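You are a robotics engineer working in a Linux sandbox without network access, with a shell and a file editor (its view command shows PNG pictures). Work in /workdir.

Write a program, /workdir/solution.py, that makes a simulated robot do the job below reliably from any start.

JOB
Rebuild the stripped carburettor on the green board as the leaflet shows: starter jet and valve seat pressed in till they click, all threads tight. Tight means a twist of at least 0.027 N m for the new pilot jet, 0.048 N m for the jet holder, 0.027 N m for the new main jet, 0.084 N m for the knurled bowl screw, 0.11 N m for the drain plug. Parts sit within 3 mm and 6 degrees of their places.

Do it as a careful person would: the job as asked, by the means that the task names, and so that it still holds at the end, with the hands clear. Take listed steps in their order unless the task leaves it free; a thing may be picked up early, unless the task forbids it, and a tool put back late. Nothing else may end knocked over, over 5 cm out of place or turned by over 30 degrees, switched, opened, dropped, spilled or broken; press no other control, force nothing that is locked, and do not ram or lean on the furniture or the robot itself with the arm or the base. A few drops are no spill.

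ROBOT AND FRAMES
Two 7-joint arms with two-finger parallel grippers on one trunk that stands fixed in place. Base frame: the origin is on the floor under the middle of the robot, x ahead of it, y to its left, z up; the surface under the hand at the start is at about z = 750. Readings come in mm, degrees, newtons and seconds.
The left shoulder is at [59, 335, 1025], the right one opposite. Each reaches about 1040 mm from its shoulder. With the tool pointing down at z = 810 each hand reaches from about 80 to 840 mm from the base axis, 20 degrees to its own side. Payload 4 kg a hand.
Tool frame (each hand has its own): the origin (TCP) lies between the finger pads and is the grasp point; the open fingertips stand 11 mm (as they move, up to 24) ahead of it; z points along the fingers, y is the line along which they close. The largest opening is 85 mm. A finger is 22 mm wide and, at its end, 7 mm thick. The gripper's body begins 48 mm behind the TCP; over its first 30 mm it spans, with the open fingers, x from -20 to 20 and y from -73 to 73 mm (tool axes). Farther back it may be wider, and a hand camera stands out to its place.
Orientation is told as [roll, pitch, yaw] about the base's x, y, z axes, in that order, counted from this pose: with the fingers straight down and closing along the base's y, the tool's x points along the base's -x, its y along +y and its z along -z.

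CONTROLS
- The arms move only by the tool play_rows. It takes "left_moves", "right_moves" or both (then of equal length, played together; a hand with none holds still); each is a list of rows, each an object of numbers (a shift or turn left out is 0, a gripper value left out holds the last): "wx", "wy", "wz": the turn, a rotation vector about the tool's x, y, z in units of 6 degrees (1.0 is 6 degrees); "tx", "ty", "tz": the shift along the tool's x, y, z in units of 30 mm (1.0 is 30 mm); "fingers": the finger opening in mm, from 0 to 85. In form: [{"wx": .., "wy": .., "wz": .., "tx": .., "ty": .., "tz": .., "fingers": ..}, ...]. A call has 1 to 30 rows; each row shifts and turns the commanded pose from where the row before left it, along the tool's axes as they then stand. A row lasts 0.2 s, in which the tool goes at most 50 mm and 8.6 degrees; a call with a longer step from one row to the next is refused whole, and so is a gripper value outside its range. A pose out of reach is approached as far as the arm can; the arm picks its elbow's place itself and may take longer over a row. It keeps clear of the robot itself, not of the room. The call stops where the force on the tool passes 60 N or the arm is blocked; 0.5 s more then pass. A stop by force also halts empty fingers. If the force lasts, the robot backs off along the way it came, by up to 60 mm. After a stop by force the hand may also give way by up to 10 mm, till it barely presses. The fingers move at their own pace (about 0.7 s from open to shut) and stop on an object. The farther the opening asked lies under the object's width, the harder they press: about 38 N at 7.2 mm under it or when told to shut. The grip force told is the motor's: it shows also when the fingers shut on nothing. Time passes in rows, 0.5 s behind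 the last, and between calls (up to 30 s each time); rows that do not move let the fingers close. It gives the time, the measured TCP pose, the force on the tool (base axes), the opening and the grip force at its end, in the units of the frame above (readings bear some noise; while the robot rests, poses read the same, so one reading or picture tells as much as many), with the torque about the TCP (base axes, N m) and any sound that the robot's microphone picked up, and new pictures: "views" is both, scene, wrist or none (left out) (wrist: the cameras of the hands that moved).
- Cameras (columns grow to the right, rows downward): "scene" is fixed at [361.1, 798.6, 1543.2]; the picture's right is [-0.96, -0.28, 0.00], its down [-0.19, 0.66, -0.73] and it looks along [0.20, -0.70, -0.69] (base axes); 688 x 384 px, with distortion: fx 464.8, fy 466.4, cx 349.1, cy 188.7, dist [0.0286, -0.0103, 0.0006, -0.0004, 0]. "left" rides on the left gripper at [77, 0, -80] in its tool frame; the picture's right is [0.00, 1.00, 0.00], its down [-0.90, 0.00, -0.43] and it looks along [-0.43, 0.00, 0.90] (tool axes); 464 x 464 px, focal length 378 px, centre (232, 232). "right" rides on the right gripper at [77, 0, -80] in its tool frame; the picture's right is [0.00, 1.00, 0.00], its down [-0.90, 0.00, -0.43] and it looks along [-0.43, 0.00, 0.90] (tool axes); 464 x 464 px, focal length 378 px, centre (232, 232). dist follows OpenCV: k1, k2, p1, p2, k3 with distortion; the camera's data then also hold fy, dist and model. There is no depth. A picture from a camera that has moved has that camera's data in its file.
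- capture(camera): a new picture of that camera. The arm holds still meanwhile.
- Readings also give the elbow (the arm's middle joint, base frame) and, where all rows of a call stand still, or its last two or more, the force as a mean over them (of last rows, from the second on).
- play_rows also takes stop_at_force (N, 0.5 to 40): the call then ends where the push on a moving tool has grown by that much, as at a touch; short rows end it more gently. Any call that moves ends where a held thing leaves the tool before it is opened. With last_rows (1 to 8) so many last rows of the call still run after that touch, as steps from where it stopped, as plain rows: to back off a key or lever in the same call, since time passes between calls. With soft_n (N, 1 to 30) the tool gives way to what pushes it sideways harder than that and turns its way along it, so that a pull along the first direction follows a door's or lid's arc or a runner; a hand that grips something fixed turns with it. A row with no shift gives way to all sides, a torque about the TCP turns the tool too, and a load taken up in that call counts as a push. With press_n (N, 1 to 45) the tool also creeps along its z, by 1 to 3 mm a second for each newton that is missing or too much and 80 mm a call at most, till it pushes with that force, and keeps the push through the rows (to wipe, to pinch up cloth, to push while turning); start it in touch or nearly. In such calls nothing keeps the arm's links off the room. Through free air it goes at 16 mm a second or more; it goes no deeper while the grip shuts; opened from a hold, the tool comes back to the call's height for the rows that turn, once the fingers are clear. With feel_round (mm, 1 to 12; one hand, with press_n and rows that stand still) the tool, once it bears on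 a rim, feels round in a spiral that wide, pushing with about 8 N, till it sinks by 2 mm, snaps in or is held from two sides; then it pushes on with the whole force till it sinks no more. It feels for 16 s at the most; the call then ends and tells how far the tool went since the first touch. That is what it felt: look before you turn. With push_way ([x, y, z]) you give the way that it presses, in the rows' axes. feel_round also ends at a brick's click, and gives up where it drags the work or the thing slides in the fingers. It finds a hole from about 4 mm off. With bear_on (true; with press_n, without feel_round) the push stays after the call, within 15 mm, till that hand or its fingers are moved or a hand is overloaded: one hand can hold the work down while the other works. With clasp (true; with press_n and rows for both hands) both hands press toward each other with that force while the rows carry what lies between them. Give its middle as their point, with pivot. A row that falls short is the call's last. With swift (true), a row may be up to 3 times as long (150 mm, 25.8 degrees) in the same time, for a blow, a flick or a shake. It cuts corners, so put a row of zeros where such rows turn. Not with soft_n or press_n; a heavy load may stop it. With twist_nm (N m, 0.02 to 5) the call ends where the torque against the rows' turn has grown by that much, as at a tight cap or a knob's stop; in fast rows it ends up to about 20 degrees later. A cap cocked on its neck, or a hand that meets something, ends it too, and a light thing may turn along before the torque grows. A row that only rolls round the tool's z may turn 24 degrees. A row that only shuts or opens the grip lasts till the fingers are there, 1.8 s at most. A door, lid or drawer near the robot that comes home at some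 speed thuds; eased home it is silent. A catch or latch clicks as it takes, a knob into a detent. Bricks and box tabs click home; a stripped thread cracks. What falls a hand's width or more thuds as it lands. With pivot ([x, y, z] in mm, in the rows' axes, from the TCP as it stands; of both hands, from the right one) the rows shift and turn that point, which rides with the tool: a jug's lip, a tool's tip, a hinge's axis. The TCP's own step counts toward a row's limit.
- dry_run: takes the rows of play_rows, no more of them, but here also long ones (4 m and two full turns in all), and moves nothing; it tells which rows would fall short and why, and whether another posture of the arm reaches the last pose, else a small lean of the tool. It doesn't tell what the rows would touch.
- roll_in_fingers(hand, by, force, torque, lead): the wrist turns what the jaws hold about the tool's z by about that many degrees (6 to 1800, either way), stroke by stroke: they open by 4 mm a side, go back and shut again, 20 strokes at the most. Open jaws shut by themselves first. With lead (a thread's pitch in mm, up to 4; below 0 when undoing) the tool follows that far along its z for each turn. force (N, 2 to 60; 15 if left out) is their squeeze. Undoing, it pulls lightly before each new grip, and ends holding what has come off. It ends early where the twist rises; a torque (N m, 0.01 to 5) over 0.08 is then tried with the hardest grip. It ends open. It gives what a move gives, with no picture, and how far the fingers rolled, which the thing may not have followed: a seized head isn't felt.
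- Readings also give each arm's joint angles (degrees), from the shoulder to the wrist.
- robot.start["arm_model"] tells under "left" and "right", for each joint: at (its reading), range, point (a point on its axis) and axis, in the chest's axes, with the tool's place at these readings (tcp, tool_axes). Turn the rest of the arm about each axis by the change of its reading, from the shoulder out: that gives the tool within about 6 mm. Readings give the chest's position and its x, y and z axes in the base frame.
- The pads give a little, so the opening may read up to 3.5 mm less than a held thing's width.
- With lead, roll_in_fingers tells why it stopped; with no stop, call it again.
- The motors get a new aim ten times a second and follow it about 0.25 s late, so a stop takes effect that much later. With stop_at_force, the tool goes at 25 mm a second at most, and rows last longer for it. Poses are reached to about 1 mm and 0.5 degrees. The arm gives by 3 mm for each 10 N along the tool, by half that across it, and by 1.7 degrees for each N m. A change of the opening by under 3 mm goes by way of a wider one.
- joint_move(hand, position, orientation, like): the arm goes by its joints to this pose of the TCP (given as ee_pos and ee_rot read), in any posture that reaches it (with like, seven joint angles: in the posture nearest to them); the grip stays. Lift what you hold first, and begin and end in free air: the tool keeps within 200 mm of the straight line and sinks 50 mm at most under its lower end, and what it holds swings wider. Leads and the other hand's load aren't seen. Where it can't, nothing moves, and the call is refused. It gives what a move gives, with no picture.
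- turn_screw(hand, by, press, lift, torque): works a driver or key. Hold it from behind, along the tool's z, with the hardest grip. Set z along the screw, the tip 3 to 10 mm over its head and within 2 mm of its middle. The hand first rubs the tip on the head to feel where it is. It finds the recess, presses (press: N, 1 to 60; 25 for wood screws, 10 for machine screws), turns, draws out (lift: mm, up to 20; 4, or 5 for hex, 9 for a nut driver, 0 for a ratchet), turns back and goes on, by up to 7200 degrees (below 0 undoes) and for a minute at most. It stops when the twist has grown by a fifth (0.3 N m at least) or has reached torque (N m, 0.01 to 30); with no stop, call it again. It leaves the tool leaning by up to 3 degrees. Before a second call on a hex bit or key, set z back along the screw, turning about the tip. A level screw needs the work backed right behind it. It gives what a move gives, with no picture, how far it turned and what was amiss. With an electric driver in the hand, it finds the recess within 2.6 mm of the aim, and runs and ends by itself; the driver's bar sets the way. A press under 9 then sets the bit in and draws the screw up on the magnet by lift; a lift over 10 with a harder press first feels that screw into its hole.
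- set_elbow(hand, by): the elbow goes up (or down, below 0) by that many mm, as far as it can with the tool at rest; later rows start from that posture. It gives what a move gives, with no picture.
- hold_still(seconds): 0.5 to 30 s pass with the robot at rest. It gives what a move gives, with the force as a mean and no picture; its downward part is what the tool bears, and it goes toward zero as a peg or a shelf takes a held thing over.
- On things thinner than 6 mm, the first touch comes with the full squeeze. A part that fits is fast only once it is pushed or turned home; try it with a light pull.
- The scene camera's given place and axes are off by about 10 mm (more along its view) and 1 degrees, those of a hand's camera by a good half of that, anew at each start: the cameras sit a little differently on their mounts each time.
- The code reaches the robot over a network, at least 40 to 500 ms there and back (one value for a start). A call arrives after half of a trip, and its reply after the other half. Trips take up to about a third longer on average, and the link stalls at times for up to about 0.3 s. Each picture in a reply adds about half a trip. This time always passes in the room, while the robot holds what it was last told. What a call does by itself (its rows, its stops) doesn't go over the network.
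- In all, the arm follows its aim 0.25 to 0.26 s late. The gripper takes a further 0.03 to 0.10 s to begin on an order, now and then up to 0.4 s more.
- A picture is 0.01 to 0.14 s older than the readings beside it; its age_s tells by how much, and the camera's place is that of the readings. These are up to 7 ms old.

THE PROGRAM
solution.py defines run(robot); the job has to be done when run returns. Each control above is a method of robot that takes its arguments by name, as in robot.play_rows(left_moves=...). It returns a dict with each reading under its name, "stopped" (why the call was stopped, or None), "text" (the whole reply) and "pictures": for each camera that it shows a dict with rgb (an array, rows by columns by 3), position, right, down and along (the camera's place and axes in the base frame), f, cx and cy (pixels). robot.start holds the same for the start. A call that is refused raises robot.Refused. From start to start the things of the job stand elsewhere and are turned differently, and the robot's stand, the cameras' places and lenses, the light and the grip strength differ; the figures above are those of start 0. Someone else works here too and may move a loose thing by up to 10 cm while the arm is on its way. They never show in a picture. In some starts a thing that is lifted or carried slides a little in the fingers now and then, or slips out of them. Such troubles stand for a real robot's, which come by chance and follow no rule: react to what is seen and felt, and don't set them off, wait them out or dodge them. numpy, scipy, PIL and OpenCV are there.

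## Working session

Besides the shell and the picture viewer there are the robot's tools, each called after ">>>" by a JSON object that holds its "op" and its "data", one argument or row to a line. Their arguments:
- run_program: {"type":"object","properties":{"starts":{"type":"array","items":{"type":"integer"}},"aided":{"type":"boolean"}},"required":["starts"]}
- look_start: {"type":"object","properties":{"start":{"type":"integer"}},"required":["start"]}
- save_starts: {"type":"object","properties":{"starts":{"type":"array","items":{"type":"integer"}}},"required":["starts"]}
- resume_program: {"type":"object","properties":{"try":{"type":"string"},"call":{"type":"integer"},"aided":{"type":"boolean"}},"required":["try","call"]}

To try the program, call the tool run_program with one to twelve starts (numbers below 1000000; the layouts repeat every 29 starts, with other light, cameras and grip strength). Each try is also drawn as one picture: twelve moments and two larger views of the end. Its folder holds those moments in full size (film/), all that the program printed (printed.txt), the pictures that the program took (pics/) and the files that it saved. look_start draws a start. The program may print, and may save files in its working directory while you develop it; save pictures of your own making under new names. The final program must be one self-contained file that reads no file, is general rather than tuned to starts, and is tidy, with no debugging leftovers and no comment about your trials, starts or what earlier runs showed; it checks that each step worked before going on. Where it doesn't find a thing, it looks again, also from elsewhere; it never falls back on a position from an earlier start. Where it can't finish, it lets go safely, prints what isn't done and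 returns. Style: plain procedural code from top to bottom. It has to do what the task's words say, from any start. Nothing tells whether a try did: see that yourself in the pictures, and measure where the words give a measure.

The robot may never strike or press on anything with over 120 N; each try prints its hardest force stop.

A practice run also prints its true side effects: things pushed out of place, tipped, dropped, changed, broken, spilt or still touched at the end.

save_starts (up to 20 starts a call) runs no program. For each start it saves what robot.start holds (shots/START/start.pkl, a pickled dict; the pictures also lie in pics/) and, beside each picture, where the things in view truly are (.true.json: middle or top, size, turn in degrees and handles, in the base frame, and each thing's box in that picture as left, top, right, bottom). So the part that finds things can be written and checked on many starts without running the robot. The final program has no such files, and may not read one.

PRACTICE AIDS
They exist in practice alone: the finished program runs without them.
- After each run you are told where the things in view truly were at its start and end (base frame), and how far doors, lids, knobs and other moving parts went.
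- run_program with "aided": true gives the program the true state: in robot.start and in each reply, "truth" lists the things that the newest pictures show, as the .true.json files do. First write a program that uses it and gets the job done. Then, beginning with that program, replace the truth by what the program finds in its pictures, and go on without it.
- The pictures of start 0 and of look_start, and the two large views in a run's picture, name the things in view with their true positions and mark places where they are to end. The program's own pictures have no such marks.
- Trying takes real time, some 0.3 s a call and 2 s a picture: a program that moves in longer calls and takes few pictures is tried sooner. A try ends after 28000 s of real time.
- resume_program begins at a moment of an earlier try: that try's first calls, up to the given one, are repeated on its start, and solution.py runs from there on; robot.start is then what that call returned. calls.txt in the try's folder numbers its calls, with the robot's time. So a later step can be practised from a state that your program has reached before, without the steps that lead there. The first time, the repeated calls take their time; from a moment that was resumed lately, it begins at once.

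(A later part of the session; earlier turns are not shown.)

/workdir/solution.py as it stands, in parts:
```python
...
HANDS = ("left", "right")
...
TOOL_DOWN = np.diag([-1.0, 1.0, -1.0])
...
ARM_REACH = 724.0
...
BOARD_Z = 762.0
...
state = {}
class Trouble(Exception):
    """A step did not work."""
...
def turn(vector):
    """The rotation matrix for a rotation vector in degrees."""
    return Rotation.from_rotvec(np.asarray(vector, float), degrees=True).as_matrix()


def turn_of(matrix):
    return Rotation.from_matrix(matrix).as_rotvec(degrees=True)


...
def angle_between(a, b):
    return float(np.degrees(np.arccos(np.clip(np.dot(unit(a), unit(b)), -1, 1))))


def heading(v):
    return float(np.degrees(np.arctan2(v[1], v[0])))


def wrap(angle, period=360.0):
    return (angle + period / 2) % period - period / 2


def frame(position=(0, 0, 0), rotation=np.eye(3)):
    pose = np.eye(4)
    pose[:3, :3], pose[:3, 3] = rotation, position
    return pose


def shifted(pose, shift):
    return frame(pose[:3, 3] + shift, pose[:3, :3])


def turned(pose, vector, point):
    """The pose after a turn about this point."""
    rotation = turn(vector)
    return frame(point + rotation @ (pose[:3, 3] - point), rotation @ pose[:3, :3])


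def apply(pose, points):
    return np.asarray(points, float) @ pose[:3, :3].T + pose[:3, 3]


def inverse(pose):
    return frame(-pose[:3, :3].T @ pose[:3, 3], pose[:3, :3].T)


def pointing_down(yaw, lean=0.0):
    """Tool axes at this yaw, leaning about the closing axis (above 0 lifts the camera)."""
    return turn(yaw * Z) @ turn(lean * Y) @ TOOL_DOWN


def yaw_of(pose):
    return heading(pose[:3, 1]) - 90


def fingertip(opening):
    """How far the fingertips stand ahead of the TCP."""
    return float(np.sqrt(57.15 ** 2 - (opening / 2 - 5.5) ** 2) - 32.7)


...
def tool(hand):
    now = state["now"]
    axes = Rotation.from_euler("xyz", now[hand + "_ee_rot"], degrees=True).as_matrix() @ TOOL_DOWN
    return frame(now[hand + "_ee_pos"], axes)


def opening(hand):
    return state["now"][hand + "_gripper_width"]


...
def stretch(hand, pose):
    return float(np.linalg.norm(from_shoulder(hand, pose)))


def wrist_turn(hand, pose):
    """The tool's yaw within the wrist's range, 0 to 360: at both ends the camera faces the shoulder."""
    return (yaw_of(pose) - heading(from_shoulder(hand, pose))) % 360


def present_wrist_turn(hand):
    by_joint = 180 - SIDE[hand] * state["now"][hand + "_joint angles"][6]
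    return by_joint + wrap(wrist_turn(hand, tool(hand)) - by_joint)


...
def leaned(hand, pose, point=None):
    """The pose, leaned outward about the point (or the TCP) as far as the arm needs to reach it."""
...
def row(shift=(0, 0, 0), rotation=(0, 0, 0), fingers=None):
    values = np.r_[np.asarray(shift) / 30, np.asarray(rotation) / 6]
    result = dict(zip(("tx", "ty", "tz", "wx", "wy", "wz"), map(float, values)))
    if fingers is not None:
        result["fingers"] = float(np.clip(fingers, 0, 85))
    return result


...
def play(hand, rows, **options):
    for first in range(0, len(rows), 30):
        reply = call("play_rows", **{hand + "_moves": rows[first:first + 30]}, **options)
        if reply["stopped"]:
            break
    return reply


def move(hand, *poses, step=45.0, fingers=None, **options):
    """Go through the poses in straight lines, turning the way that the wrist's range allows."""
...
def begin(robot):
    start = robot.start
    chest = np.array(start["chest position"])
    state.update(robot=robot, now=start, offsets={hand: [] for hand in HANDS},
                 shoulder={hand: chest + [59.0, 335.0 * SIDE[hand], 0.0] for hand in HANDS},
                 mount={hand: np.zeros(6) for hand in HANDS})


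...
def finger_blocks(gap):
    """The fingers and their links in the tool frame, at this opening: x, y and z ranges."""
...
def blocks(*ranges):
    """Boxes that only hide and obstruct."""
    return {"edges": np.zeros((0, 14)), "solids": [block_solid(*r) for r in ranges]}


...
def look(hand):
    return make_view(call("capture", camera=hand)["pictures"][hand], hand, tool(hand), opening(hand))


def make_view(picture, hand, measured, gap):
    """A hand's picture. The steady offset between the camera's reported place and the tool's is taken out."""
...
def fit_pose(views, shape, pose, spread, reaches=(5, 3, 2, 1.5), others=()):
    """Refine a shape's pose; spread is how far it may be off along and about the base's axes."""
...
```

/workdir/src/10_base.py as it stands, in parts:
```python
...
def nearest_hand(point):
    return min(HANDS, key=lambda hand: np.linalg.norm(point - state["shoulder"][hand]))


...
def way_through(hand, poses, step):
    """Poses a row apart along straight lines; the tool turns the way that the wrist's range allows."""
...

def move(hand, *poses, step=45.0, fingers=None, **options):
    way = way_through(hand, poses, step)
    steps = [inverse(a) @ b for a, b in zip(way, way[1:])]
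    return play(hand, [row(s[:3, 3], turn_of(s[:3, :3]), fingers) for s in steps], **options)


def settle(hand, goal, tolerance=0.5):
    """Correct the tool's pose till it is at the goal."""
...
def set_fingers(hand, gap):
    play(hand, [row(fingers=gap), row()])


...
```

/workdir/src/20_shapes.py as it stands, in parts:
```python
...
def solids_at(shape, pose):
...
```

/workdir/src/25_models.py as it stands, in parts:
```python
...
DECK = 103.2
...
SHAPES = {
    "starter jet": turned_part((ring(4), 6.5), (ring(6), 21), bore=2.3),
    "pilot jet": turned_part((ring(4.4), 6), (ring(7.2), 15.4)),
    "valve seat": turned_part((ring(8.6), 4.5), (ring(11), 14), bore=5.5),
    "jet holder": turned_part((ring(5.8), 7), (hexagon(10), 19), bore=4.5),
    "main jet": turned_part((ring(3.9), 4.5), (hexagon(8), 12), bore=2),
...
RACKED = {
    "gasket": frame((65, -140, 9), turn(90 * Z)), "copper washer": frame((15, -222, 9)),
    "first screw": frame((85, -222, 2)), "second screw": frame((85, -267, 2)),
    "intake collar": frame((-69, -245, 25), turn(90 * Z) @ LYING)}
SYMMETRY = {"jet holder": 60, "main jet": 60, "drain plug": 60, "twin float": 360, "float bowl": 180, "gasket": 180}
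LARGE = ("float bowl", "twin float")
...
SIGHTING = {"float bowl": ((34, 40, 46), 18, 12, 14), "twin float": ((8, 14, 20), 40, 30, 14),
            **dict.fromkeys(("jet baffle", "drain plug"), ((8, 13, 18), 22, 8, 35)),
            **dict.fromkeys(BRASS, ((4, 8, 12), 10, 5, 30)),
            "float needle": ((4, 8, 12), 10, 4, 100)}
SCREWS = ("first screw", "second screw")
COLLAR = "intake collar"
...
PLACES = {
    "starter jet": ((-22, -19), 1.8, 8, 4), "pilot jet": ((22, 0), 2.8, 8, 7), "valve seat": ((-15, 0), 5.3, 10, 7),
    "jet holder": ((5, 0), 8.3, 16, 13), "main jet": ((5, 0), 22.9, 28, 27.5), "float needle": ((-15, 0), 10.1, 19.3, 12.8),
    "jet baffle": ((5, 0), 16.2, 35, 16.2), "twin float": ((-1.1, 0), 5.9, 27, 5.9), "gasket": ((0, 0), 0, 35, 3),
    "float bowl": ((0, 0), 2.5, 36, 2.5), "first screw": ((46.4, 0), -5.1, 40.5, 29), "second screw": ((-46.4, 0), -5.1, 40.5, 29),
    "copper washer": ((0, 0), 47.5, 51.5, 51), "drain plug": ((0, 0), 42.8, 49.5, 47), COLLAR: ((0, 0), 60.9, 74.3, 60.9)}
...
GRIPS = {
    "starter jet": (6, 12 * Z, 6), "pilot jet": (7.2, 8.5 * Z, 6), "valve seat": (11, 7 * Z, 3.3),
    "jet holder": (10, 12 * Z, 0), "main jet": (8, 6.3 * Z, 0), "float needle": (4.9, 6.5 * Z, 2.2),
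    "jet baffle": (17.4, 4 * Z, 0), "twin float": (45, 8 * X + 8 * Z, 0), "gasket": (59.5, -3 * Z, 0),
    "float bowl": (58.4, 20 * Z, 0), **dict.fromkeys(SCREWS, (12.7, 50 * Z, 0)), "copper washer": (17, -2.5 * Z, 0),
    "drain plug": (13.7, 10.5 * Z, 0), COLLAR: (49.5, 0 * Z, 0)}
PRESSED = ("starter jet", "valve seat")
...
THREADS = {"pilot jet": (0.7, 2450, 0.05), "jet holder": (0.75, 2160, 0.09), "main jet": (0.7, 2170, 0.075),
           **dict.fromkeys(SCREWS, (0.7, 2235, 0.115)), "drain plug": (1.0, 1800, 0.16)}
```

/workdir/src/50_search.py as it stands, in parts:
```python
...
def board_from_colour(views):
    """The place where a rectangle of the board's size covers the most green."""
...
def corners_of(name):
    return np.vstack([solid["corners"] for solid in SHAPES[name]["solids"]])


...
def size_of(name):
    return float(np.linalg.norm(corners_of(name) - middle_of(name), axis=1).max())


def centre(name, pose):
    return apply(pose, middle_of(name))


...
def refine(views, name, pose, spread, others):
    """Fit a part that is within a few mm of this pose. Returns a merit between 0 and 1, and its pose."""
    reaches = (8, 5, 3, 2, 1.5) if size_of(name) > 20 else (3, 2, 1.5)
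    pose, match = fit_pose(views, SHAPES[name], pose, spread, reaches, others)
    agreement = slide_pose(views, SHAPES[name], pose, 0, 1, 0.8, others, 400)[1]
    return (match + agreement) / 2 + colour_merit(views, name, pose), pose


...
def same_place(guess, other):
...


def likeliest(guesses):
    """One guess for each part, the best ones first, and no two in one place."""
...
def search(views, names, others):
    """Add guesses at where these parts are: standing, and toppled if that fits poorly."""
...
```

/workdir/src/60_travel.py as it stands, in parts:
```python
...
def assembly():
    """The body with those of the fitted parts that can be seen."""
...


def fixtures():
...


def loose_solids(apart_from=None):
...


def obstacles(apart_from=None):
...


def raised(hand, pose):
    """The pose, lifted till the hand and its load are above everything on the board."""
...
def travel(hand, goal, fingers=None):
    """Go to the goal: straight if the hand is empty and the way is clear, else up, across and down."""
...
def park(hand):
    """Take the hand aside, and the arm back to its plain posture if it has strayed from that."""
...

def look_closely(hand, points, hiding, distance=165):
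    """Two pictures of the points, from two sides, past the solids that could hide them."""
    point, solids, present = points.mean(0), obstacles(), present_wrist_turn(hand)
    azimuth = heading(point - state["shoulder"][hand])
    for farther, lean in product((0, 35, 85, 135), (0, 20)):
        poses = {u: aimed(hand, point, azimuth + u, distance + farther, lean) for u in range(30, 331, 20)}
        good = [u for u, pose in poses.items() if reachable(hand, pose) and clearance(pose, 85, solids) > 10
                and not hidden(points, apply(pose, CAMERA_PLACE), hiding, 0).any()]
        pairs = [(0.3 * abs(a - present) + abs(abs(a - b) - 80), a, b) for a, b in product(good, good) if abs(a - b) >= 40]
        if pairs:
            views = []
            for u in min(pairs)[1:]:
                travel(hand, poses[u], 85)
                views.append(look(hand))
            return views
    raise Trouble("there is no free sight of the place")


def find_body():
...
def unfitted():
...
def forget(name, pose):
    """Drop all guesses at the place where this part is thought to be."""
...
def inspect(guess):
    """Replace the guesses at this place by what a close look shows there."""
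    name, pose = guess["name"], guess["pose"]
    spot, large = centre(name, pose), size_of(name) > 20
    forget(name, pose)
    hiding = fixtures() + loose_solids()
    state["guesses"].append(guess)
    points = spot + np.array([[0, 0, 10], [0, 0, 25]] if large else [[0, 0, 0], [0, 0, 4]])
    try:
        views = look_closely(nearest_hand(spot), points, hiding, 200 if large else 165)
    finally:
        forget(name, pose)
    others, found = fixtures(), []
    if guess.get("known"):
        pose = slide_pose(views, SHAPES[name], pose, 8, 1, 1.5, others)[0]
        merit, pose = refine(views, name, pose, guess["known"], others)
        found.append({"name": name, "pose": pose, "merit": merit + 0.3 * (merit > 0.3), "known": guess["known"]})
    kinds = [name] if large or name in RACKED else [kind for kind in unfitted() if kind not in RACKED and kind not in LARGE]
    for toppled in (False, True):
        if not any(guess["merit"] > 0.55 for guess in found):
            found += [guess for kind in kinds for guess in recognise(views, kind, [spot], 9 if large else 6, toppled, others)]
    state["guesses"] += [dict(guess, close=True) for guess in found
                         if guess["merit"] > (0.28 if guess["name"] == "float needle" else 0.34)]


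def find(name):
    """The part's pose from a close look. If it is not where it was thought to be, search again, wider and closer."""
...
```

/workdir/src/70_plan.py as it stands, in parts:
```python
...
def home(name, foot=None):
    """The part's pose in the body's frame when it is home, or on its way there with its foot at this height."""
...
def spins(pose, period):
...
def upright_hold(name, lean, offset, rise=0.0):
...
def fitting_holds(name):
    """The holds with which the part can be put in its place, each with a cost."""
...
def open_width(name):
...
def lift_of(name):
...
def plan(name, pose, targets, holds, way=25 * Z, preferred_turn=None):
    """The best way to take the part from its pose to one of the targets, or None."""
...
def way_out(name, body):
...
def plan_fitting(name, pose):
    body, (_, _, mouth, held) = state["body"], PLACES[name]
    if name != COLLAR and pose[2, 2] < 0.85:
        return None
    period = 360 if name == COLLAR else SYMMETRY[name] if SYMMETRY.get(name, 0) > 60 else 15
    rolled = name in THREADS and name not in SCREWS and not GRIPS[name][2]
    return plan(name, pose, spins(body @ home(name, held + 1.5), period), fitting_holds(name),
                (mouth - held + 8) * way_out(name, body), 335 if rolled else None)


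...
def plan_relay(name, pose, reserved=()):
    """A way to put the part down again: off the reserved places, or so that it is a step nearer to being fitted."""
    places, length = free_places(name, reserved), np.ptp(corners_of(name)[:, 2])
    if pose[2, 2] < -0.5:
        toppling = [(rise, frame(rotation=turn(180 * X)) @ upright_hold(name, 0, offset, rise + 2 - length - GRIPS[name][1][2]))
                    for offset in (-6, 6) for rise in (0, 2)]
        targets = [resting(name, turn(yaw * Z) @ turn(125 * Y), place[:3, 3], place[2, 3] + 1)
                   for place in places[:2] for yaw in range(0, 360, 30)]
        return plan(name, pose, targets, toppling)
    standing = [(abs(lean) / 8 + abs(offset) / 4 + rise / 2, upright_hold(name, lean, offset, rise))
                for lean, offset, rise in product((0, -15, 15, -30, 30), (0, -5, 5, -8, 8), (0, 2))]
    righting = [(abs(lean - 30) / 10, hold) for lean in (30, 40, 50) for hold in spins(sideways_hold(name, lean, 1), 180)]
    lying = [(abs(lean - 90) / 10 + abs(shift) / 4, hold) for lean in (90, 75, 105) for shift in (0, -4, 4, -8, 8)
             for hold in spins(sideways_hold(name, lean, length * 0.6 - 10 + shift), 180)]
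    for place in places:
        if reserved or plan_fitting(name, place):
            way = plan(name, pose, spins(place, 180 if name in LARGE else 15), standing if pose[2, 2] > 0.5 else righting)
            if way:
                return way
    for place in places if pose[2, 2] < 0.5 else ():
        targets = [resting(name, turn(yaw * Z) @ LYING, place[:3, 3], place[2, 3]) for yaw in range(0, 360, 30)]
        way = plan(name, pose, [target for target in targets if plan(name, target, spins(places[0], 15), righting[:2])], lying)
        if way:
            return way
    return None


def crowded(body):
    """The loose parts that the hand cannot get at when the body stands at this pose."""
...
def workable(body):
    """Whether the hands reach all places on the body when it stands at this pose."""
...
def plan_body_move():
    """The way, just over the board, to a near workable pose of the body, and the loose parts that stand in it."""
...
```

```bash
cd /workdir
python3 - <<'EOF'
s=open('src/70_plan.py').read()
s=s.replace('''    return plan(name, pose, spins(body @ home(name, held + 1.5), period), fitting_holds(name),
                (mouth - held + 8) * way_out(name, body), 335 if rolled else None)''','''    lowest = held if name in PRESSED or name in THREADS else held + 3.2
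    return plan(name, pose, spins(body @ home(name, lowest), period), fitting_holds(name),
                (mouth - lowest + 6) * way_out(name, body), 335 if rolled else None)''')
s=s.replace('''    standing = [(abs(lean) / 8 + abs(offset) / 4 + rise / 2, upright_hold(name, lean, offset, rise))
''','''    standing = [(abs(lean) / 8 + abs(offset) / 4 + rise / 2, upright_hold(name, lean, offset, rise - abs(lean) / 10))
''')
s=s.replace("(0, -5, 5, -8, 8), (0, 2))]","(0, -5, 5, -8, 8), (0, 2.5))]")
open('src/70_plan.py','w').write(s)
s=open('src/25_models.py').read()
s=s.replace('((-22, -19), 1.8, 8, 4)','((-22, -19), 1.8, 8, 2)').replace('((-15, 0), 5.3, 10, 7)','((-15, 0), 5.3, 10, 5.5)')
open('src/25_models.py','w').write(s)
s=open('src/60_travel.py').read()
s=s.replace('''def look_closely(hand, points, hiding, distance=165):
    """Two pictures of the points, from two sides, past the solids that could hide them."""
    point, solids, present = points.mean(0), obstacles(), present_wrist_turn(hand)
    azimuth = heading(point - state["shoulder"][hand])
''','''def look_closely(points, hiding, distance=165):
    """Two pictures of the points, from two sides, past the solids that could hide them."""
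    point, solids, hand = points.mean(0), obstacles(), state["busy"]
    if hand is None or stretch(hand, frame(point + 70 * Z, TOOL_DOWN)) > ARM_REACH + (30 if point[2] > 830 else -30):
        hand = nearest_hand(point)
    azimuth, present = heading(point - state["shoulder"][hand]), present_wrist_turn(hand)
''')
s=s.replace("look_closely(nearest_hand(spot), points,","look_closely(points,")
open('src/60_travel.py','w').write(s)
EOF
cat > src/80_handle.py <<'EOF'


# ---------------------------------------------------------------- taking and putting

def advance(hand, way, distance, force=5.0):
    """Go this far along the way, the last of it slowly. Returns whether something was touched."""
    local, quick = tool(hand)[:3, :3].T @ way, int(max(distance - 8, 0) // 3)
    slow = int((distance - 3 * quick) // 1.2) + 1
    return play(hand, [row(3 * local)] * quick + [row((distance - 3 * quick) / slow * local)] * slow, stop_at_force=force)


def rise(hand, height):
    move(hand, leaned(hand, shifted(tool(hand), height * Z)))


def has_hold(hand, name):
    return max(GRIPS[name][0] - 5, 1.5) < opening(hand) < open_width(name) - 3


def see_grip(view, slack):
    """Find how the held part sits in the fingers; it may have slid by about the slack."""
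    name, grip = state["held"]["name"], state["held"]["grip"]
    if not has_hold(view["hand"], name):
        raise Trouble("it has slipped out of the fingers")
    local = dict(view, nominal=inverse(view["tool"]) @ view["nominal"], mount=None,
                 gripper=solids_at(blocks(*finger_blocks(view["gap"])), np.eye(4)))
    pose, match = fit_pose([local], SHAPES[name], grip, [1, 0.5, slack, 0.5, 2, 0.5], (4, 3, 2, 1.5))
    if match > 0.25:
        straight = size_of(name) < 20 and angle_between(pose[:3, 2], grip[:3, 2]) < 4
        state["held"]["grip"] = frame(pose[:3, 3], grip[:3, :3]) if straight else pose


def take(way):
    hand, name, goal = way["hand"], way["name"], way["pick"]
    above, origin = shifted(goal, 25 * Z), goal @ way["grip"]
    travel(hand, above, open_width(name))
    settle(hand, above, 0.7)
    if not advance(hand, -Z, 24, 7):
        settle(hand, goal, 0.6)
    elif tool(hand)[2, 3] > goal[2, 3] + 2.5:
        raise Trouble("the fingers met something on their way down")
    set_fingers(hand, 0)
    forget(name, origin)
    if not has_hold(hand, name):
        state["empty"].append(centre(name, origin))
        raise Trouble("the fingers did not get it")
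    miss = (inverse(tool(hand)) @ goal)[:3, 3] * [1, 0, 1]
    state["held"] = {"name": name, "grip": shifted(way["grip"], miss), "origin": origin}
    move(hand, shifted(goal, lift_of(name)))
    see_grip(look(hand), 0.3 if abs(origin[2, 2]) > 0.99 else 1.0)


def release(hand):
    name = state["held"]["name"]
    state["held"] = None
    set_fingers(hand, open_width(name) - 1.5)
    rise(hand, 25)


def put_down(hand, target):
    name, goal = state["held"]["name"], target @ inverse(state["held"]["grip"])
    above = leaned(hand, shifted(goal, lift_of(name)))
    travel(hand, above)
    settle(hand, above, 0.7)
    advance(hand, -Z, lift_of(name)[2] + 4)
    pose = tool(hand) @ state["held"]["grip"]
    release(hand)
    state["guesses"].append({"name": name, "pose": pose, "merit": 1.0, "known": RACK_SPREAD if name in RACKED else None})


def let_go():
    """Put back what the hand holds, or open its fingers, and take it up."""
    hand = state["busy"]
    if hand:
        call("hold_still", seconds=1.0)
        if state["held"] and has_hold(hand, state["held"]["name"]):
            put_down(hand, state["held"]["origin"])
        state["held"] = None
        if state["now"][hand + "_grip_force"] > 2:
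            set_fingers(hand, opening(hand) + 7)
        move(hand, raised(hand, tool(hand)))


def look_at_body():
    refit_body(look_closely(apply(state["body"], [[0, 0, DECK + 20]]), [], 200))


def carry_body(way):
    """Take the body by its flange and carry it along the way, just over the board."""
    options = []
    for hand, hold in product(HANDS, spins(frame((DECK - 12 + fingertip(62)) * Z, TOOL_DOWN), 180)):
        poses = [pose @ hold for pose in (state["body"], *way)]
        turns = np.array([wrist_turn(hand, pose) for pose in poses])
        if abs(turns - 180).max() < 166 and abs(np.diff(turns)).max() < 90:
            options.append((max(stretch(hand, pose) for pose in poses), hand, [leaned(hand, pose) for pose in poses]))
    if not options:
        raise Trouble("the wrist cannot turn the body that far")
    _, hand, poses = min(options, key=lambda option: option[0])
    travel(hand, leaned(hand, shifted(poses[0], 40 * Z)), 85)
    move(hand, shifted(poses[0], 15 * Z))
    if advance(hand, -Z, 15, 7):
        raise Trouble("the fingers met something beside the body's flange")
    settle(hand, poses[0], 1.0)
    set_fingers(hand, 0)
    if not 56 < opening(hand) < 66:
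        raise Trouble("the fingers did not get the body's flange")
    move(hand, *[shifted(pose, 8 * Z) for pose in poses], poses[-1], step=12)
    set_fingers(hand, 80)
    rise(hand, 45)
    state["body"] = way[-1]
    look_at_body()


def relay(name, reserved=()):
    way = plan_relay(name, find(name), reserved)
    if way is None:
        raise Trouble(f"there is no way to get at the {name}")
    take(way)
    put_down(way["hand"], way["target"])


def make_room():
    """Bring the body to where the hands can work on it and get at the parts around it."""
    for _ in range(5):
        if workable(state["body"]) and not crowded(state["body"]):
            return
        way, blockers = plan_body_move()
        if way is None:
            return
        for name in blockers:
            relay(name, way)
        if not blockers:
            carry_body(way)


def fetch(name):
    """Take the part so that it can be fitted, by way of other spots if it stands badly for that."""
    for _ in range(4):
        pose = find(name)
        way = plan_fitting(name, pose) or plan_relay(name, pose)
        if way is None:
            raise Trouble("there is no way to get at it")
        take(way)
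        if way["target"][2, 3] > BOARD_Z + 60:
            return way
        put_down(way["hand"], way["target"])
    raise Trouble("it could not be stood up")


# ---------------------------------------------------------------- fitting

def foot_of(name, pose):
    """How high the part's foot is over the deck, or the collar's middle along the intake."""
    local = inverse(state["body"]) @ pose
    return local[0, 3] if name == COLLAR else local[2, 3] - DECK


def insert(way):
    """Bring the held part over its place, correct by what the camera shows, and feel it in."""
    hand, name = way["hand"], way["name"]
    _, _, mouth, held = PLACES[name]
    spin = frame(rotation=(inverse(state["body"] @ home(name)) @ way["target"])[:3, :3])

    def goal(foot, aside=(0, 0)):
        return state["body"] @ home(name, foot) @ frame((*aside, 0)) @ spin @ inverse(state["held"]["grip"])

    travel(hand, leaned(hand, goal(mouth + 20)))
    for aside in ((0, 0), (0, 0), (0.9, 0), (-0.9, 0), (0, 0.9), (0, -0.9)):
        view = look(hand)
        see_grip(view, 0.3)
        refit_body([view], solids_at(SHAPES[name], view["tool"] @ state["held"]["grip"]))
        move(hand, goal(mouth + 3, aside))
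        settle(hand, goal(mouth + 3, aside), 0.4)
        state["heard"] = ""
        advance(hand, -way_out(name, state["body"]), mouth + 3 - held + 2, 12 if name == COLLAR else 5)
        if foot_of(name, tool(hand) @ state["held"]["grip"]) < max(held + 2.2, (held + mouth) / 2 * (name in PRESSED) + 0.8):
            return
        move(hand, goal(mouth + 6, aside), step=10)
    raise Trouble("it does not go in")


def press_home(hand):
    for force in (14, 20, 28):
        play(hand, [row()] * 8, press_n=force)
        if "snap" in state["heard"]:
            return release(hand)
    raise Trouble("it does not click")


def stroke(hand, name, sweep, pivot, twist):
    """Shut the fingers and turn the part, following its thread. Returns the degrees turned and whether the twist rose."""
    count, before = int(np.ceil(sweep / (8 if pivot else 23.5))), present_wrist_turn(hand)
    rows = [row(THREADS[name][0] * sweep / 360 / count * Z, sweep / count * Z)] * count
    options = {key: value for key, value in (("pivot", pivot), ("twist_nm", twist)) if value}
    stopped = play(hand, [row(fingers=0)] + rows, **options)
    return before - present_wrist_turn(hand), stopped


def turning_pose(hand, name, foot):
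    """The tool's pose for turning the part: midway through a short stroke, or at the start of a long one."""
    axis, offset = state["body"] @ home(name, foot), GRIPS[name][2]
    poses = [spun @ upright_hold(name, 0, side) for spun, side in zip(spins(axis, 180), (offset, -offset))] if offset else [
        spun @ upright_hold(name, 0, 0) for spun in spins(axis, 5)]
    return min(poses, key=lambda pose: abs(wrist_turn(hand, pose) - (180 if offset else 340)))


def screw_home(hand, name):
    """Turn the part stroke by stroke, till the twist stops two strokes in a row early."""
    (_, final, _, held), (pitch, degrees, twist), offset = PLACES[name], THREADS[name], GRIPS[name][2]
    total, early, gap = 0.0, 0, open_width(name) - 1
    if state["held"]:
        pivot, state["held"] = [*map(float, state["held"]["grip"][:2, 3]), 0.0], None
        total, _ = stroke(hand, name, min(24 if offset else 230, present_wrist_turn(hand) - 12), pivot, None)
    else:
        hand = min(HANDS, key=lambda other: stretch(other, turning_pose(other, name, final)) > ARM_REACH - 4 or 0.5 * (other != hand))
        travel(hand, leaned(hand, shifted(turning_pose(hand, name, final), 25 * Z)), gap)
        move(hand, turning_pose(hand, name, final + 5))
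    while early < 2 and total < degrees + 900:
        foot = final + max(pitch * (degrees - total) / 360 - 0.7, 0.4)
        pose, axis = turning_pose(hand, name, foot), (state["body"] @ home(name))[:3, 3]
        if offset:
            move(hand, tool(hand), pose, turned(pose, 33 * Z, axis), fingers=gap)
            settle(hand, turned(pose, 33 * Z, axis), 0.8)
            pivot = [*map(float, apply(inverse(pose), axis)[:2]), 0.0]
            done, stopped = stroke(hand, name, 66, pivot, twist if total > 0.8 * degrees else None)
        else:
            back = 60 * max((345 - present_wrist_turn(hand)) // 60, 0)
            lean = turn_of(tool(hand)[:3, :3].T @ pointing_down(yaw_of(tool(hand))))
            count = int(np.ceil(back / 23.5))
            play(hand, [row(fingers=gap), row(apply(inverse(tool(hand)), pose[:3, 3]), lean)]
                 + [row(rotation=-back / max(count, 1) * Z)] * count)
            done, stopped = stroke(hand, name, min(300, present_wrist_turn(hand) - 12), None, twist)
        total, early = total + done, (early + 1) * (stopped and done < 50) or int(stopped)
    set_fingers(hand, gap)
    rise(hand, 25)


def see_fitted(name):
    """Look at the part's place. Returns the merit of the best fit there and that pose."""
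    final, large = PLACES[name][1], size_of(name) > 24 and name not in SCREWS
    top = apply(state["body"] @ home(name), corners_of(name)[:, 2].max() * Z)
    hiding = [] if large else fixtures()
    state["fitted"][name] = home(name)
    try:
        views = look_closely(top[None], hiding, 200 if large else 165)
    finally:
        del state["fitted"][name]
    refit_body(views, solids_at(SHAPES[name], state["body"] @ home(name)))
    spread = [1.5, 1.5, 1.5, 3, 3, 3] if large else [0.5, 0.5, 1.5, 1, 1, 15]
    tries = [spun for higher in (0, 2.5, 5) for spun in spins(state["body"] @ home(name, final + higher), 20)
             [:3 if SYMMETRY.get(name) == 60 else 1]]
    return max((refine(views, name, pose, spread, solids_at(assembly(), state["body"])) for pose in tries), key=lambda fit: fit[0])


def fit_part(name):
    """Fit the part and check it. Returns whether it is home."""
    in_thread = False
    for _ in range(4):
        try:
            if not in_thread:
                insert(fetch(name))
                in_thread = name in THREADS
                if name in PRESSED:
                    press_home(state["busy"])
                elif name in SCREWS or name not in THREADS:
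                    release(state["busy"])
            if in_thread:
                screw_home(state["busy"], name)
            merit, pose = see_fitted(name)
            miss = inverse(state["body"] @ home(name)) @ pose
            if merit > 0.2 and np.linalg.norm(miss[:3, 3]) < 2.5 and angle_between(miss[:3, 2], Z) < 5:
                level = frame(miss[:3, 3] * [1, 1, 0], turn(yaw_of(miss) * Z))
                state["fitted"][name] = home(name) @ level
                return True
            in_thread = in_thread and merit > 0.2
            if merit > 0.2 and not in_thread:
                state["guesses"].append({"name": name, "pose": pose, "merit": 1.0, "known": [1, 1, 1, 3, 3, 3]})
            print(f"The {name} is not home yet.")
        except Trouble as trouble:
            print(f"Trouble with the {name}: {trouble}.")
            recover()
    return False


def recover():
    let_go()
    try:
        look_at_body()
    except Trouble:
        find_body()
    make_room()


def run(robot):
    begin(robot)
    try:
        state["board"] = board_from_colour([make_view(robot.start["pictures"][hand], hand, tool(hand), opening(hand))
                                            for hand in HANDS])
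        park("right")
        state["busy"] = "left"
        views = find_body()
        state["guesses"] = [{"name": name, "pose": state["board"] @ pose, "merit": 1.0, "known": RACK_SPREAD}
                            for name, pose in RACKED.items()]
        search(views, [name for name in SIGHTING if name not in RACKED], fixtures() + loose_solids())
        try:
            make_room()
        except Trouble as trouble:
            print(f"Trouble while making room: {trouble}.")
            recover()
        for name in PLACES:
            if not fit_part(name):
                break
    except Trouble as trouble:
        print(f"Giving up: {trouble}.")
    try:
        let_go()
        if state["busy"]:
            park(state["busy"])
    except Trouble as trouble:
        print(f"The hand could not be taken aside: {trouble}.")
    print("Not fitted: " + ", ".join(unfitted()) + "." if unfitted() else "The carburettor is rebuilt.")
EOF
python3 - <<'EOF'
s=open('/workdir/src/25_models.py').read()
s=s.replace("SYMMETRY = {","RACK_SPREAD = [2, 2, 0.3, 0.5, 0.5, 3]\nSYMMETRY = {")
open('/workdir/src/25_models.py','w').write(s)
EOF
cat > src/dev_log.py <<'EOF'

# ---- development harness
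import os, time, pickle, builtins, traceback
np.set_printoptions(suppress=True, precision=1, linewidth=200)
START=int(os.getcwd().split('start')[-1]) if '_start' in os.getcwd() else 0
PICS=[]; TRUTH={}; T0=time.time()
TN={'stripped carburettor body':'body','washed float bowl':'float bowl','new pilot jet':'pilot jet','float valve seat':'valve seat','new main jet':'main jet','bowl gasket':'gasket','float bowl':'clutter'}
def log(*a):
    with open('log.txt','a') as f: f.write('%6.1f '%state['now']['t']+' '.join(str(x) for x in a)+'\n')
def print(*a):
    builtins.print('%.0f'%state['now']['t'],*a); log('PRINT',*a)
def wrapd(name,after=None,before=None):
    f=globals()[name]
    def g(*a,**k):
        if before: before(*a,**k)
        r=f(*a,**k)
        if after: after(r,*a,**k)
        return r
    globals()[name]=g
def tcentre(name):
    t=TRUTH.get(name); return None if t is None else (np.array(t['centre']),t['tilt'],t['yaw'])
_call=call
def call(name,**a):
    t0=time.time(); s0=state['now']['t']; r=_call(name,**a)
    with open('times.txt','a') as f: f.write('%s %.2f %.2f\n'%(name,time.time()-t0,state['now']['t']-s0))
    if r.get('heard'): log('   HEARD',r['heard'])
    st=r.get('stopped')
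    if st and 'as much as was asked' not in st and 'twist_nm' not in a: log('   STOP',st[:200])
    t=r.get('truth')
    for x in (t['things'] if isinstance(t,dict) else t or []): TRUTH[TN.get(x['name'],x['name'])]=x
    if name=='capture':
        p=r['pictures'][a['camera']]; q={k:p[k] for k in('position','right','down','along','f','cx','cy')}; h=a['camera']
        PICS.append(dict(q,png=cv2.imencode('.png',p['rgb'])[1],tool=tool(h),hand=h,w=opening(h),t=r['t'],truth=t,body=state['body'],board=state.get('board'),mount=dict(state['mount']),held=dict(state['held']) if state['held'] else None,fitted=dict(state['fitted']),guesses=list(state['guesses'])))
    if name=='play_rows':
        h='left' if 'left_moves' in a else 'right'
        with open('joints.txt','a') as f: f.write('%s %.1f %s %s %s %s %s %s\n'%(h,r['t'],r[h+'_ee_pos'],r[h+'_ee_rot'],r[h+'_joint angles'],r[h+'_gripper_width'],r[h+'_contact_force'],r[h+'_torque']))
    return r
def F(h): return np.array(state['now'][h+'_contact_force'])
def rel(p): return (inverse(state['body'])@p)[:3,3]-DECK*Z
wrapd('calibrate',lambda r,h,v: log('calibrate',h,state['mount'][h]))
wrapd('survey',lambda r,*a: log('survey',a,len(r)))
wrapd('body_from_survey',lambda r,*a: log('body',r[0] is not None and (r[0][:3,3],round(yaw_of(r[0]))),'%.2f'%r[1],tcentre('body')))
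def gl(G): return '; '.join('%s %.2f %s%s'%(g['name'],g['merit'],centre(g['name'],g['pose']),' T%.0f'%angle_between(g['pose'][:3,2],Z) if g['pose'][2,2]<.999 else '') for g in G)
wrapd('search',lambda r,v,names,o: log('search #%d'%len(PICS),gl(g for n,g in likeliest(state['guesses']).items() if n in names)))
wrapd('inspect',lambda r,g: log('inspect #%d'%len(PICS),g['name'],'->',gl(sorted([q for q in state['guesses'] if same_place(q,g)],key=lambda q:-q['merit'])[:3]),'| true',tcentre(g['name'])))
wrapd('carry_body',lambda r,w: log('carried',state['body'][:3,3]-w[-1][:3,3],'%.1f'%wrap(yaw_of(state['body'])-yaw_of(w[-1]))),lambda w: log('carry body',w[-1][:3,3]-state['body'][:3,3],'%.0f'%wrap(yaw_of(w[-1])-yaw_of(state['body']))))
wrapd('take',None,lambda w: log('TAKE',w['name'],w['hand'],'cost %.1f lean %.0f u %.0f grip %s'%(w['cost'],angle_between(w['pick'][:3,2],-Z),wrist_turn(w['hand'],w['pick']),w['grip'][:3,3]),'-> relay %s'%w['target'][:3,3] if w['target'][2,3]<820 else ''))
FIT=[None]
wrapd('fit_pose',lambda r,v,s,p,*a,**k: FIT.__setitem__(0,(p,*r)))
def _g(r,v,s):
    p0,p,m=FIT[0]; h=v['hand']; n=state['held']['name']; t=tcentre(n)
    log('  grip #%d d %s tilt %.1f m %.2f w %.1f g %.0f'%(len(PICS),p[:3,3]-p0[:3,3],angle_between(p[:3,2],p0[:3,2]),m,opening(h),state['now'][h+'_grip_force']),t and 'true-est %s T%s'%(v['tool'][:3,:3].T@(t[0]-centre(n,v['tool']@state['held']['grip'])),t[1]))
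wrapd('see_grip',_g)
_rb=refit_body
def refit_body(v,o=()):
    try: _rb(v,o)
    finally:
        p0,p,m=FIT[0]; log('  body #%d d %s %.1f m %.2f'%(len(PICS),(inverse(p0)@p)[:3,3],yaw_of(inverse(p0)@p),m))
def _a(r,h,w,d,f=5):
    if state['held']: log('  advance',r,'foot',rel(tool(h)@state['held']['grip']) if tool(h)[2,3]>830 else (tool(h)@state['held']['grip'])[:3,3],'F',F(h))
    elif r: log('  advance touched',F(h))
wrapd('advance',_a)
wrapd('release',None,lambda h: log('  release foot',rel(tool(h)@state['held']['grip']),F(h)))
ST=[]
def _s(r,h,n,sw,p,tw): ST.append('%.0f%s'%(r[0],'!' if r[1] else '')+('(%.2f)'%state['now'][h+'_torque'][2] if r[1] or abs(state['now'][h+'_torque'][2])>.035 else '')+('[F%.0f]'%np.linalg.norm(F(h)) if np.linalg.norm(F(h))>6 else '')); state['tot']=state.get('tot',0)+r[0]
wrapd('stroke',_s)
def _sh(r,h,n): log('  strokes',' '.join(ST),'total %.0f'%state.pop('tot',0)); ST.clear()
wrapd('screw_home',_sh)
def _f(r,n):
    m=inverse(state['body']@home(n))@r[1]; t=tcentre(n)
    log('  seen #%d'%len(PICS),n,'merit %.2f miss %s tilt %.1f yaw %.0f'%(r[0],m[:3,3],angle_between(m[:3,2],Z),yaw_of(m)),t and 'true miss %s T%s'%(state['body'][:3,:3].T@(t[0]-centre(n,state['body']@home(n))),t[1]))
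wrapd('see_fitted',_f)
_run=run
def run(robot):
    c0=time.process_time()
    try: _run(robot)
    except Exception: log(traceback.format_exc()); builtins.print(traceback.format_exc()[-600:])
    log('end real %.0f cpu %.0f pics %d'%(time.time()-T0,time.process_time()-c0,len(PICS)))
    pickle.dump(dict(pics=PICS,start=robot.start),open('data.pkl','wb'))
EOF
./mk dev_log && python3 -m pyflakes solution.py 2>/dev/null | head; export OMP_NUM_THREADS=1 OPENBLAS_NUM_THREADS=1; (timeout 550 python3 /tmp/q.py "(17,1,5,19)" > /tmp/o1 2>&1 & timeout 550 python3 /tmp/q.py "(0,13,22,27)" > /tmp/o2 2>&1; wait); cat /tmp/o1 /tmp/o2; grep -n "pilot\|stroke" runs/02[01]*/log.txt | head -20
```

```text
17 clear float bowl[R3 0>0] move [ 10. -70.] -30 (4s) val:l7.6 gas:r10.7 11s
1 val:[R5 0>0]l7.4 nee:[L12 15>15]r4.9 21s
5 move [-80. -80.] 60 (4s) val:l7.7 nee:[L6 0>0]l5.1 twi:l8.3 18s
19 pil:[L9 62>30]r2.8 val:l7.2 hol:l7.7 mai:[L6 15>15]l2.7 nee:l9.5 11s
0 val:r7.5 7s
13 clear drain plug[L2 0>0] move [-40. -30.] 0 (6s) pil:[L8 61>30]r3.3 val:[L2 0>0]r7.6 mai:[L5 0>0]r3.3 nee:l9.3 baf:l7.5 18s
22 clear float bowl[R3 0>0] move [-140.  -30.] 0 (4s) val:l7.4 mai:[R9 15>15]r3.3 dra:[L5 15>15]l2.5 19s
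27 val:l7.3 nee:[L6 0>0]r4.6 12s
runs/020_start116/log.txt:30:stroke 0 239 tip [44.77  0.41 81.16] tilt 0.6 yaw -76.0 w 12.8 g 39.4 F [0.2 0.1 0. ] M [0.0, 0.0, 0.02] t 123.8 | stop: None
runs/020_start116/log.txt:31:stroke 1 220 tip [44.95 -1.06 83.42] tilt 0.6 yaw -136.9 w 0.0 g 32.2 F [-0.2  1.3 -0.2] M [-0.04, -0.03, 0.01] t 133.1 | stop: None
runs/020_start116/log.txt:32:stroke 2 153 tip [44.61  1.53 81.81] tilt 0.7 yaw -157.5 w 0.0 g 32.2 F [-0.2 -0.8  0.3] M [0.01, 0.03, -0.03] t 142.3 | stop: None
runs/020_start116/log.txt:34:stroke 3 106 tip [45.05  3.17 81.6 ] tilt 0.7 yaw -157.7 w 0.0 g 33.1 F [ 1.  -0.6 -0.7] M [0.03, -0.03, 0.01] t 148.6 | stop: None
runs/020_start116/log.txt:36:stroke 4 74 tip [42.39  2.81 80.91] tilt 0.9 yaw -157.8 w 0.0 g 32.8 F [ 0.6 -0.5  0.1] M [0.0, -0.02, 0.01] t 154.3 | stop: None
runs/020_start116/log.txt:38:stroke 5 57 tip [43.15  4.66 81.4 ] tilt 1.1 yaw -158.7 w 0.0 g 31.8 F [-0.6 -0.3 -0.2] M [0.01, 0.01, -0.01] t 159.3 | stop: None
runs/020_start116/log.txt:40:stroke 6 46 tip [43.    5.06 81.  ] tilt 1.3 yaw -158.8 w 0.0 g 32.1 F [0.8 0.5 0.1] M [-0.02, 0.02, 0.0] t 163.6 | stop: None
runs/020_start116/log.txt:42:stroke 7 38 tip [43.52  5.65 81.19] tilt 1.3 yaw -158.9 w 0.0 g 32.2 F [0.1 0.2 0.2] M [-0.02, 0.0, -0.01] t 167.4 | stop: None
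runs/020_start116/log.txt:44:stroke 8 32 tip [42.09  5.9  80.79] tilt 1.1 yaw -159.1 w 0.0 g 32.4 F [-0.9 -0.5  0.2] M [0.0, -0.01, -0.01] t 171.5 | stop: None
runs/020_start116/log.txt:46:stroke 9 27 tip [43.39  6.7  79.59] tilt 1.1 yaw -159.2 w 0.0 g 31.5 F [-0.3  0.7  0.2] M [0.04, 0.04, 0.01] t 175.4 | stop: None
runs/020_start116/log.txt:48:stroke 0 23 tip [42.97  8.27 80.08] tilt 1.3 yaw -159.5 w 0.0 g 32.7 F [ 0.4  0.  -0.7] M [0.01, 0.0, -0.01] t 178.8 | stop: None
runs/020_start116/log.txt:50:stroke 0 20 tip [42.74  9.   79.47] tilt 1.3 yaw -159.8 w 0.2 g 32.3 F [0.3 1.  0.6] M [-0.02, 0.0, -0.05] t 182.2 | stop: None
runs/020_start145/log.txt:28:stroke 0 238 tip [ 0.67 -2.45 58.82] tilt 0.4 yaw -80.6 w 13.9 g 27.6 F [ 0.9 -1.3 -1.6] M [-0.1, -0.08, 0.03] t 121.5 | stop: None
runs/020_start145/log.txt:29:stroke 1 224 tip [ 0.49 -2.47 56.42] tilt 0.8 yaw -143.3 w 14.0 g 26.6 F [-0.9 -0.3  0.3] M [-0.06, -0.09, -0.02] t 131.2 | stop: None
runs/020_start145/log.txt:30:stroke 2 154 tip [ 0.64 -0.82 55.81] tilt 0.9 yaw -159.0 w 14.1 g 26.9 F [-0.4  0.1  0.7] M [0.08, 0.02, 0.04] t 140.5 | stop: None
runs/020_start145/log.txt:32:stroke 3 110 tip [ 1.06 -0.56 56.04] tilt 1.0 yaw -159.2 w 16.2 g 27.0 F [0.8 1.2 2.8] M [0.04, -0.03, 0.06] t 147.5 | stop: None
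runs/020_start145/log.txt:34:stroke 4 84 tip [ 1.01  1.32 54.32] tilt 1.1 yaw -160.0 w 15.9 g 26.4 F [ 1.4 -0.9  3.7] M [-0.03, -0.06, 0.0] t 154.4 | stop: None
runs/020_start145/log.txt:36:stroke 5 65 tip [ 1.4   2.28 53.38] tilt 1.5 yaw -160.3 w 14.1 g 26.4 F [1.3 2.8 0.9] M [0.13, -0.07, -0.03] t 159.6 | stop: None
runs/020_start145/log.txt:38:stroke 6 54 tip [ 1.53  1.6  53.38] tilt 1.4 yaw -160.4 w 13.9 g 26.4 F [-1.9  2.8  2.4] M [0.1, -0.03, -0.02] t 164.1 | stop: None
runs/020_start145/log.txt:40:stroke 7 46 tip [ 1.65  2.7  53.07] tilt 1.8 yaw -160.7 w 13.7 g 26.9 F [-1.1  3.1  1.4] M [0.17, -0.04, 0.03] t 168.5 | stop: None
```

```bash
cd /workdir
python3 - <<'EOF'
s=open('src/10_base.py').read()
s=s.replace('''def move(hand, *poses, step=45.0, fingers=None, **options):
    way = way_through(hand, poses, step)
    steps = [inverse(a) @ b for a, b in zip(way, way[1:])]
    return play(hand, [row(s[:3, 3], turn_of(s[:3, :3]), fingers) for s in steps], **options)
''','''def move(hand, *poses, step=45.0, fingers=None, first=()):
    way = way_through(hand, poses, step)
    steps = [inverse(a) @ b for a, b in zip(way, way[1:])]
    play(hand, [*first] + [row(s[:3, 3], turn_of(s[:3, :3]), fingers) for s in steps])
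''')
open('src/10_base.py','w').write(s)
s=open('src/80_handle.py').read()
s=s.replace("move(hand, tool(hand), pose, turned(pose, 33 * Z, axis), fingers=gap)","move(hand, pose, turned(pose, 33 * Z, axis), first=[row(fingers=gap)])")
open('src/80_handle.py','w').write(s)
EOF
cat > lg <<'EOF'
#!/bin/sh
d=$(ls -d /workdir/runs/*_start$1 | tail -1)
echo "== $d"; cut -c1-${W:-260} $d/log.txt | sed 's/  */ /g; s/\[ /[/g; s/ \]/]/g; s/array//g'
EOF
./mk dev_log
```

```text
(no output)
```

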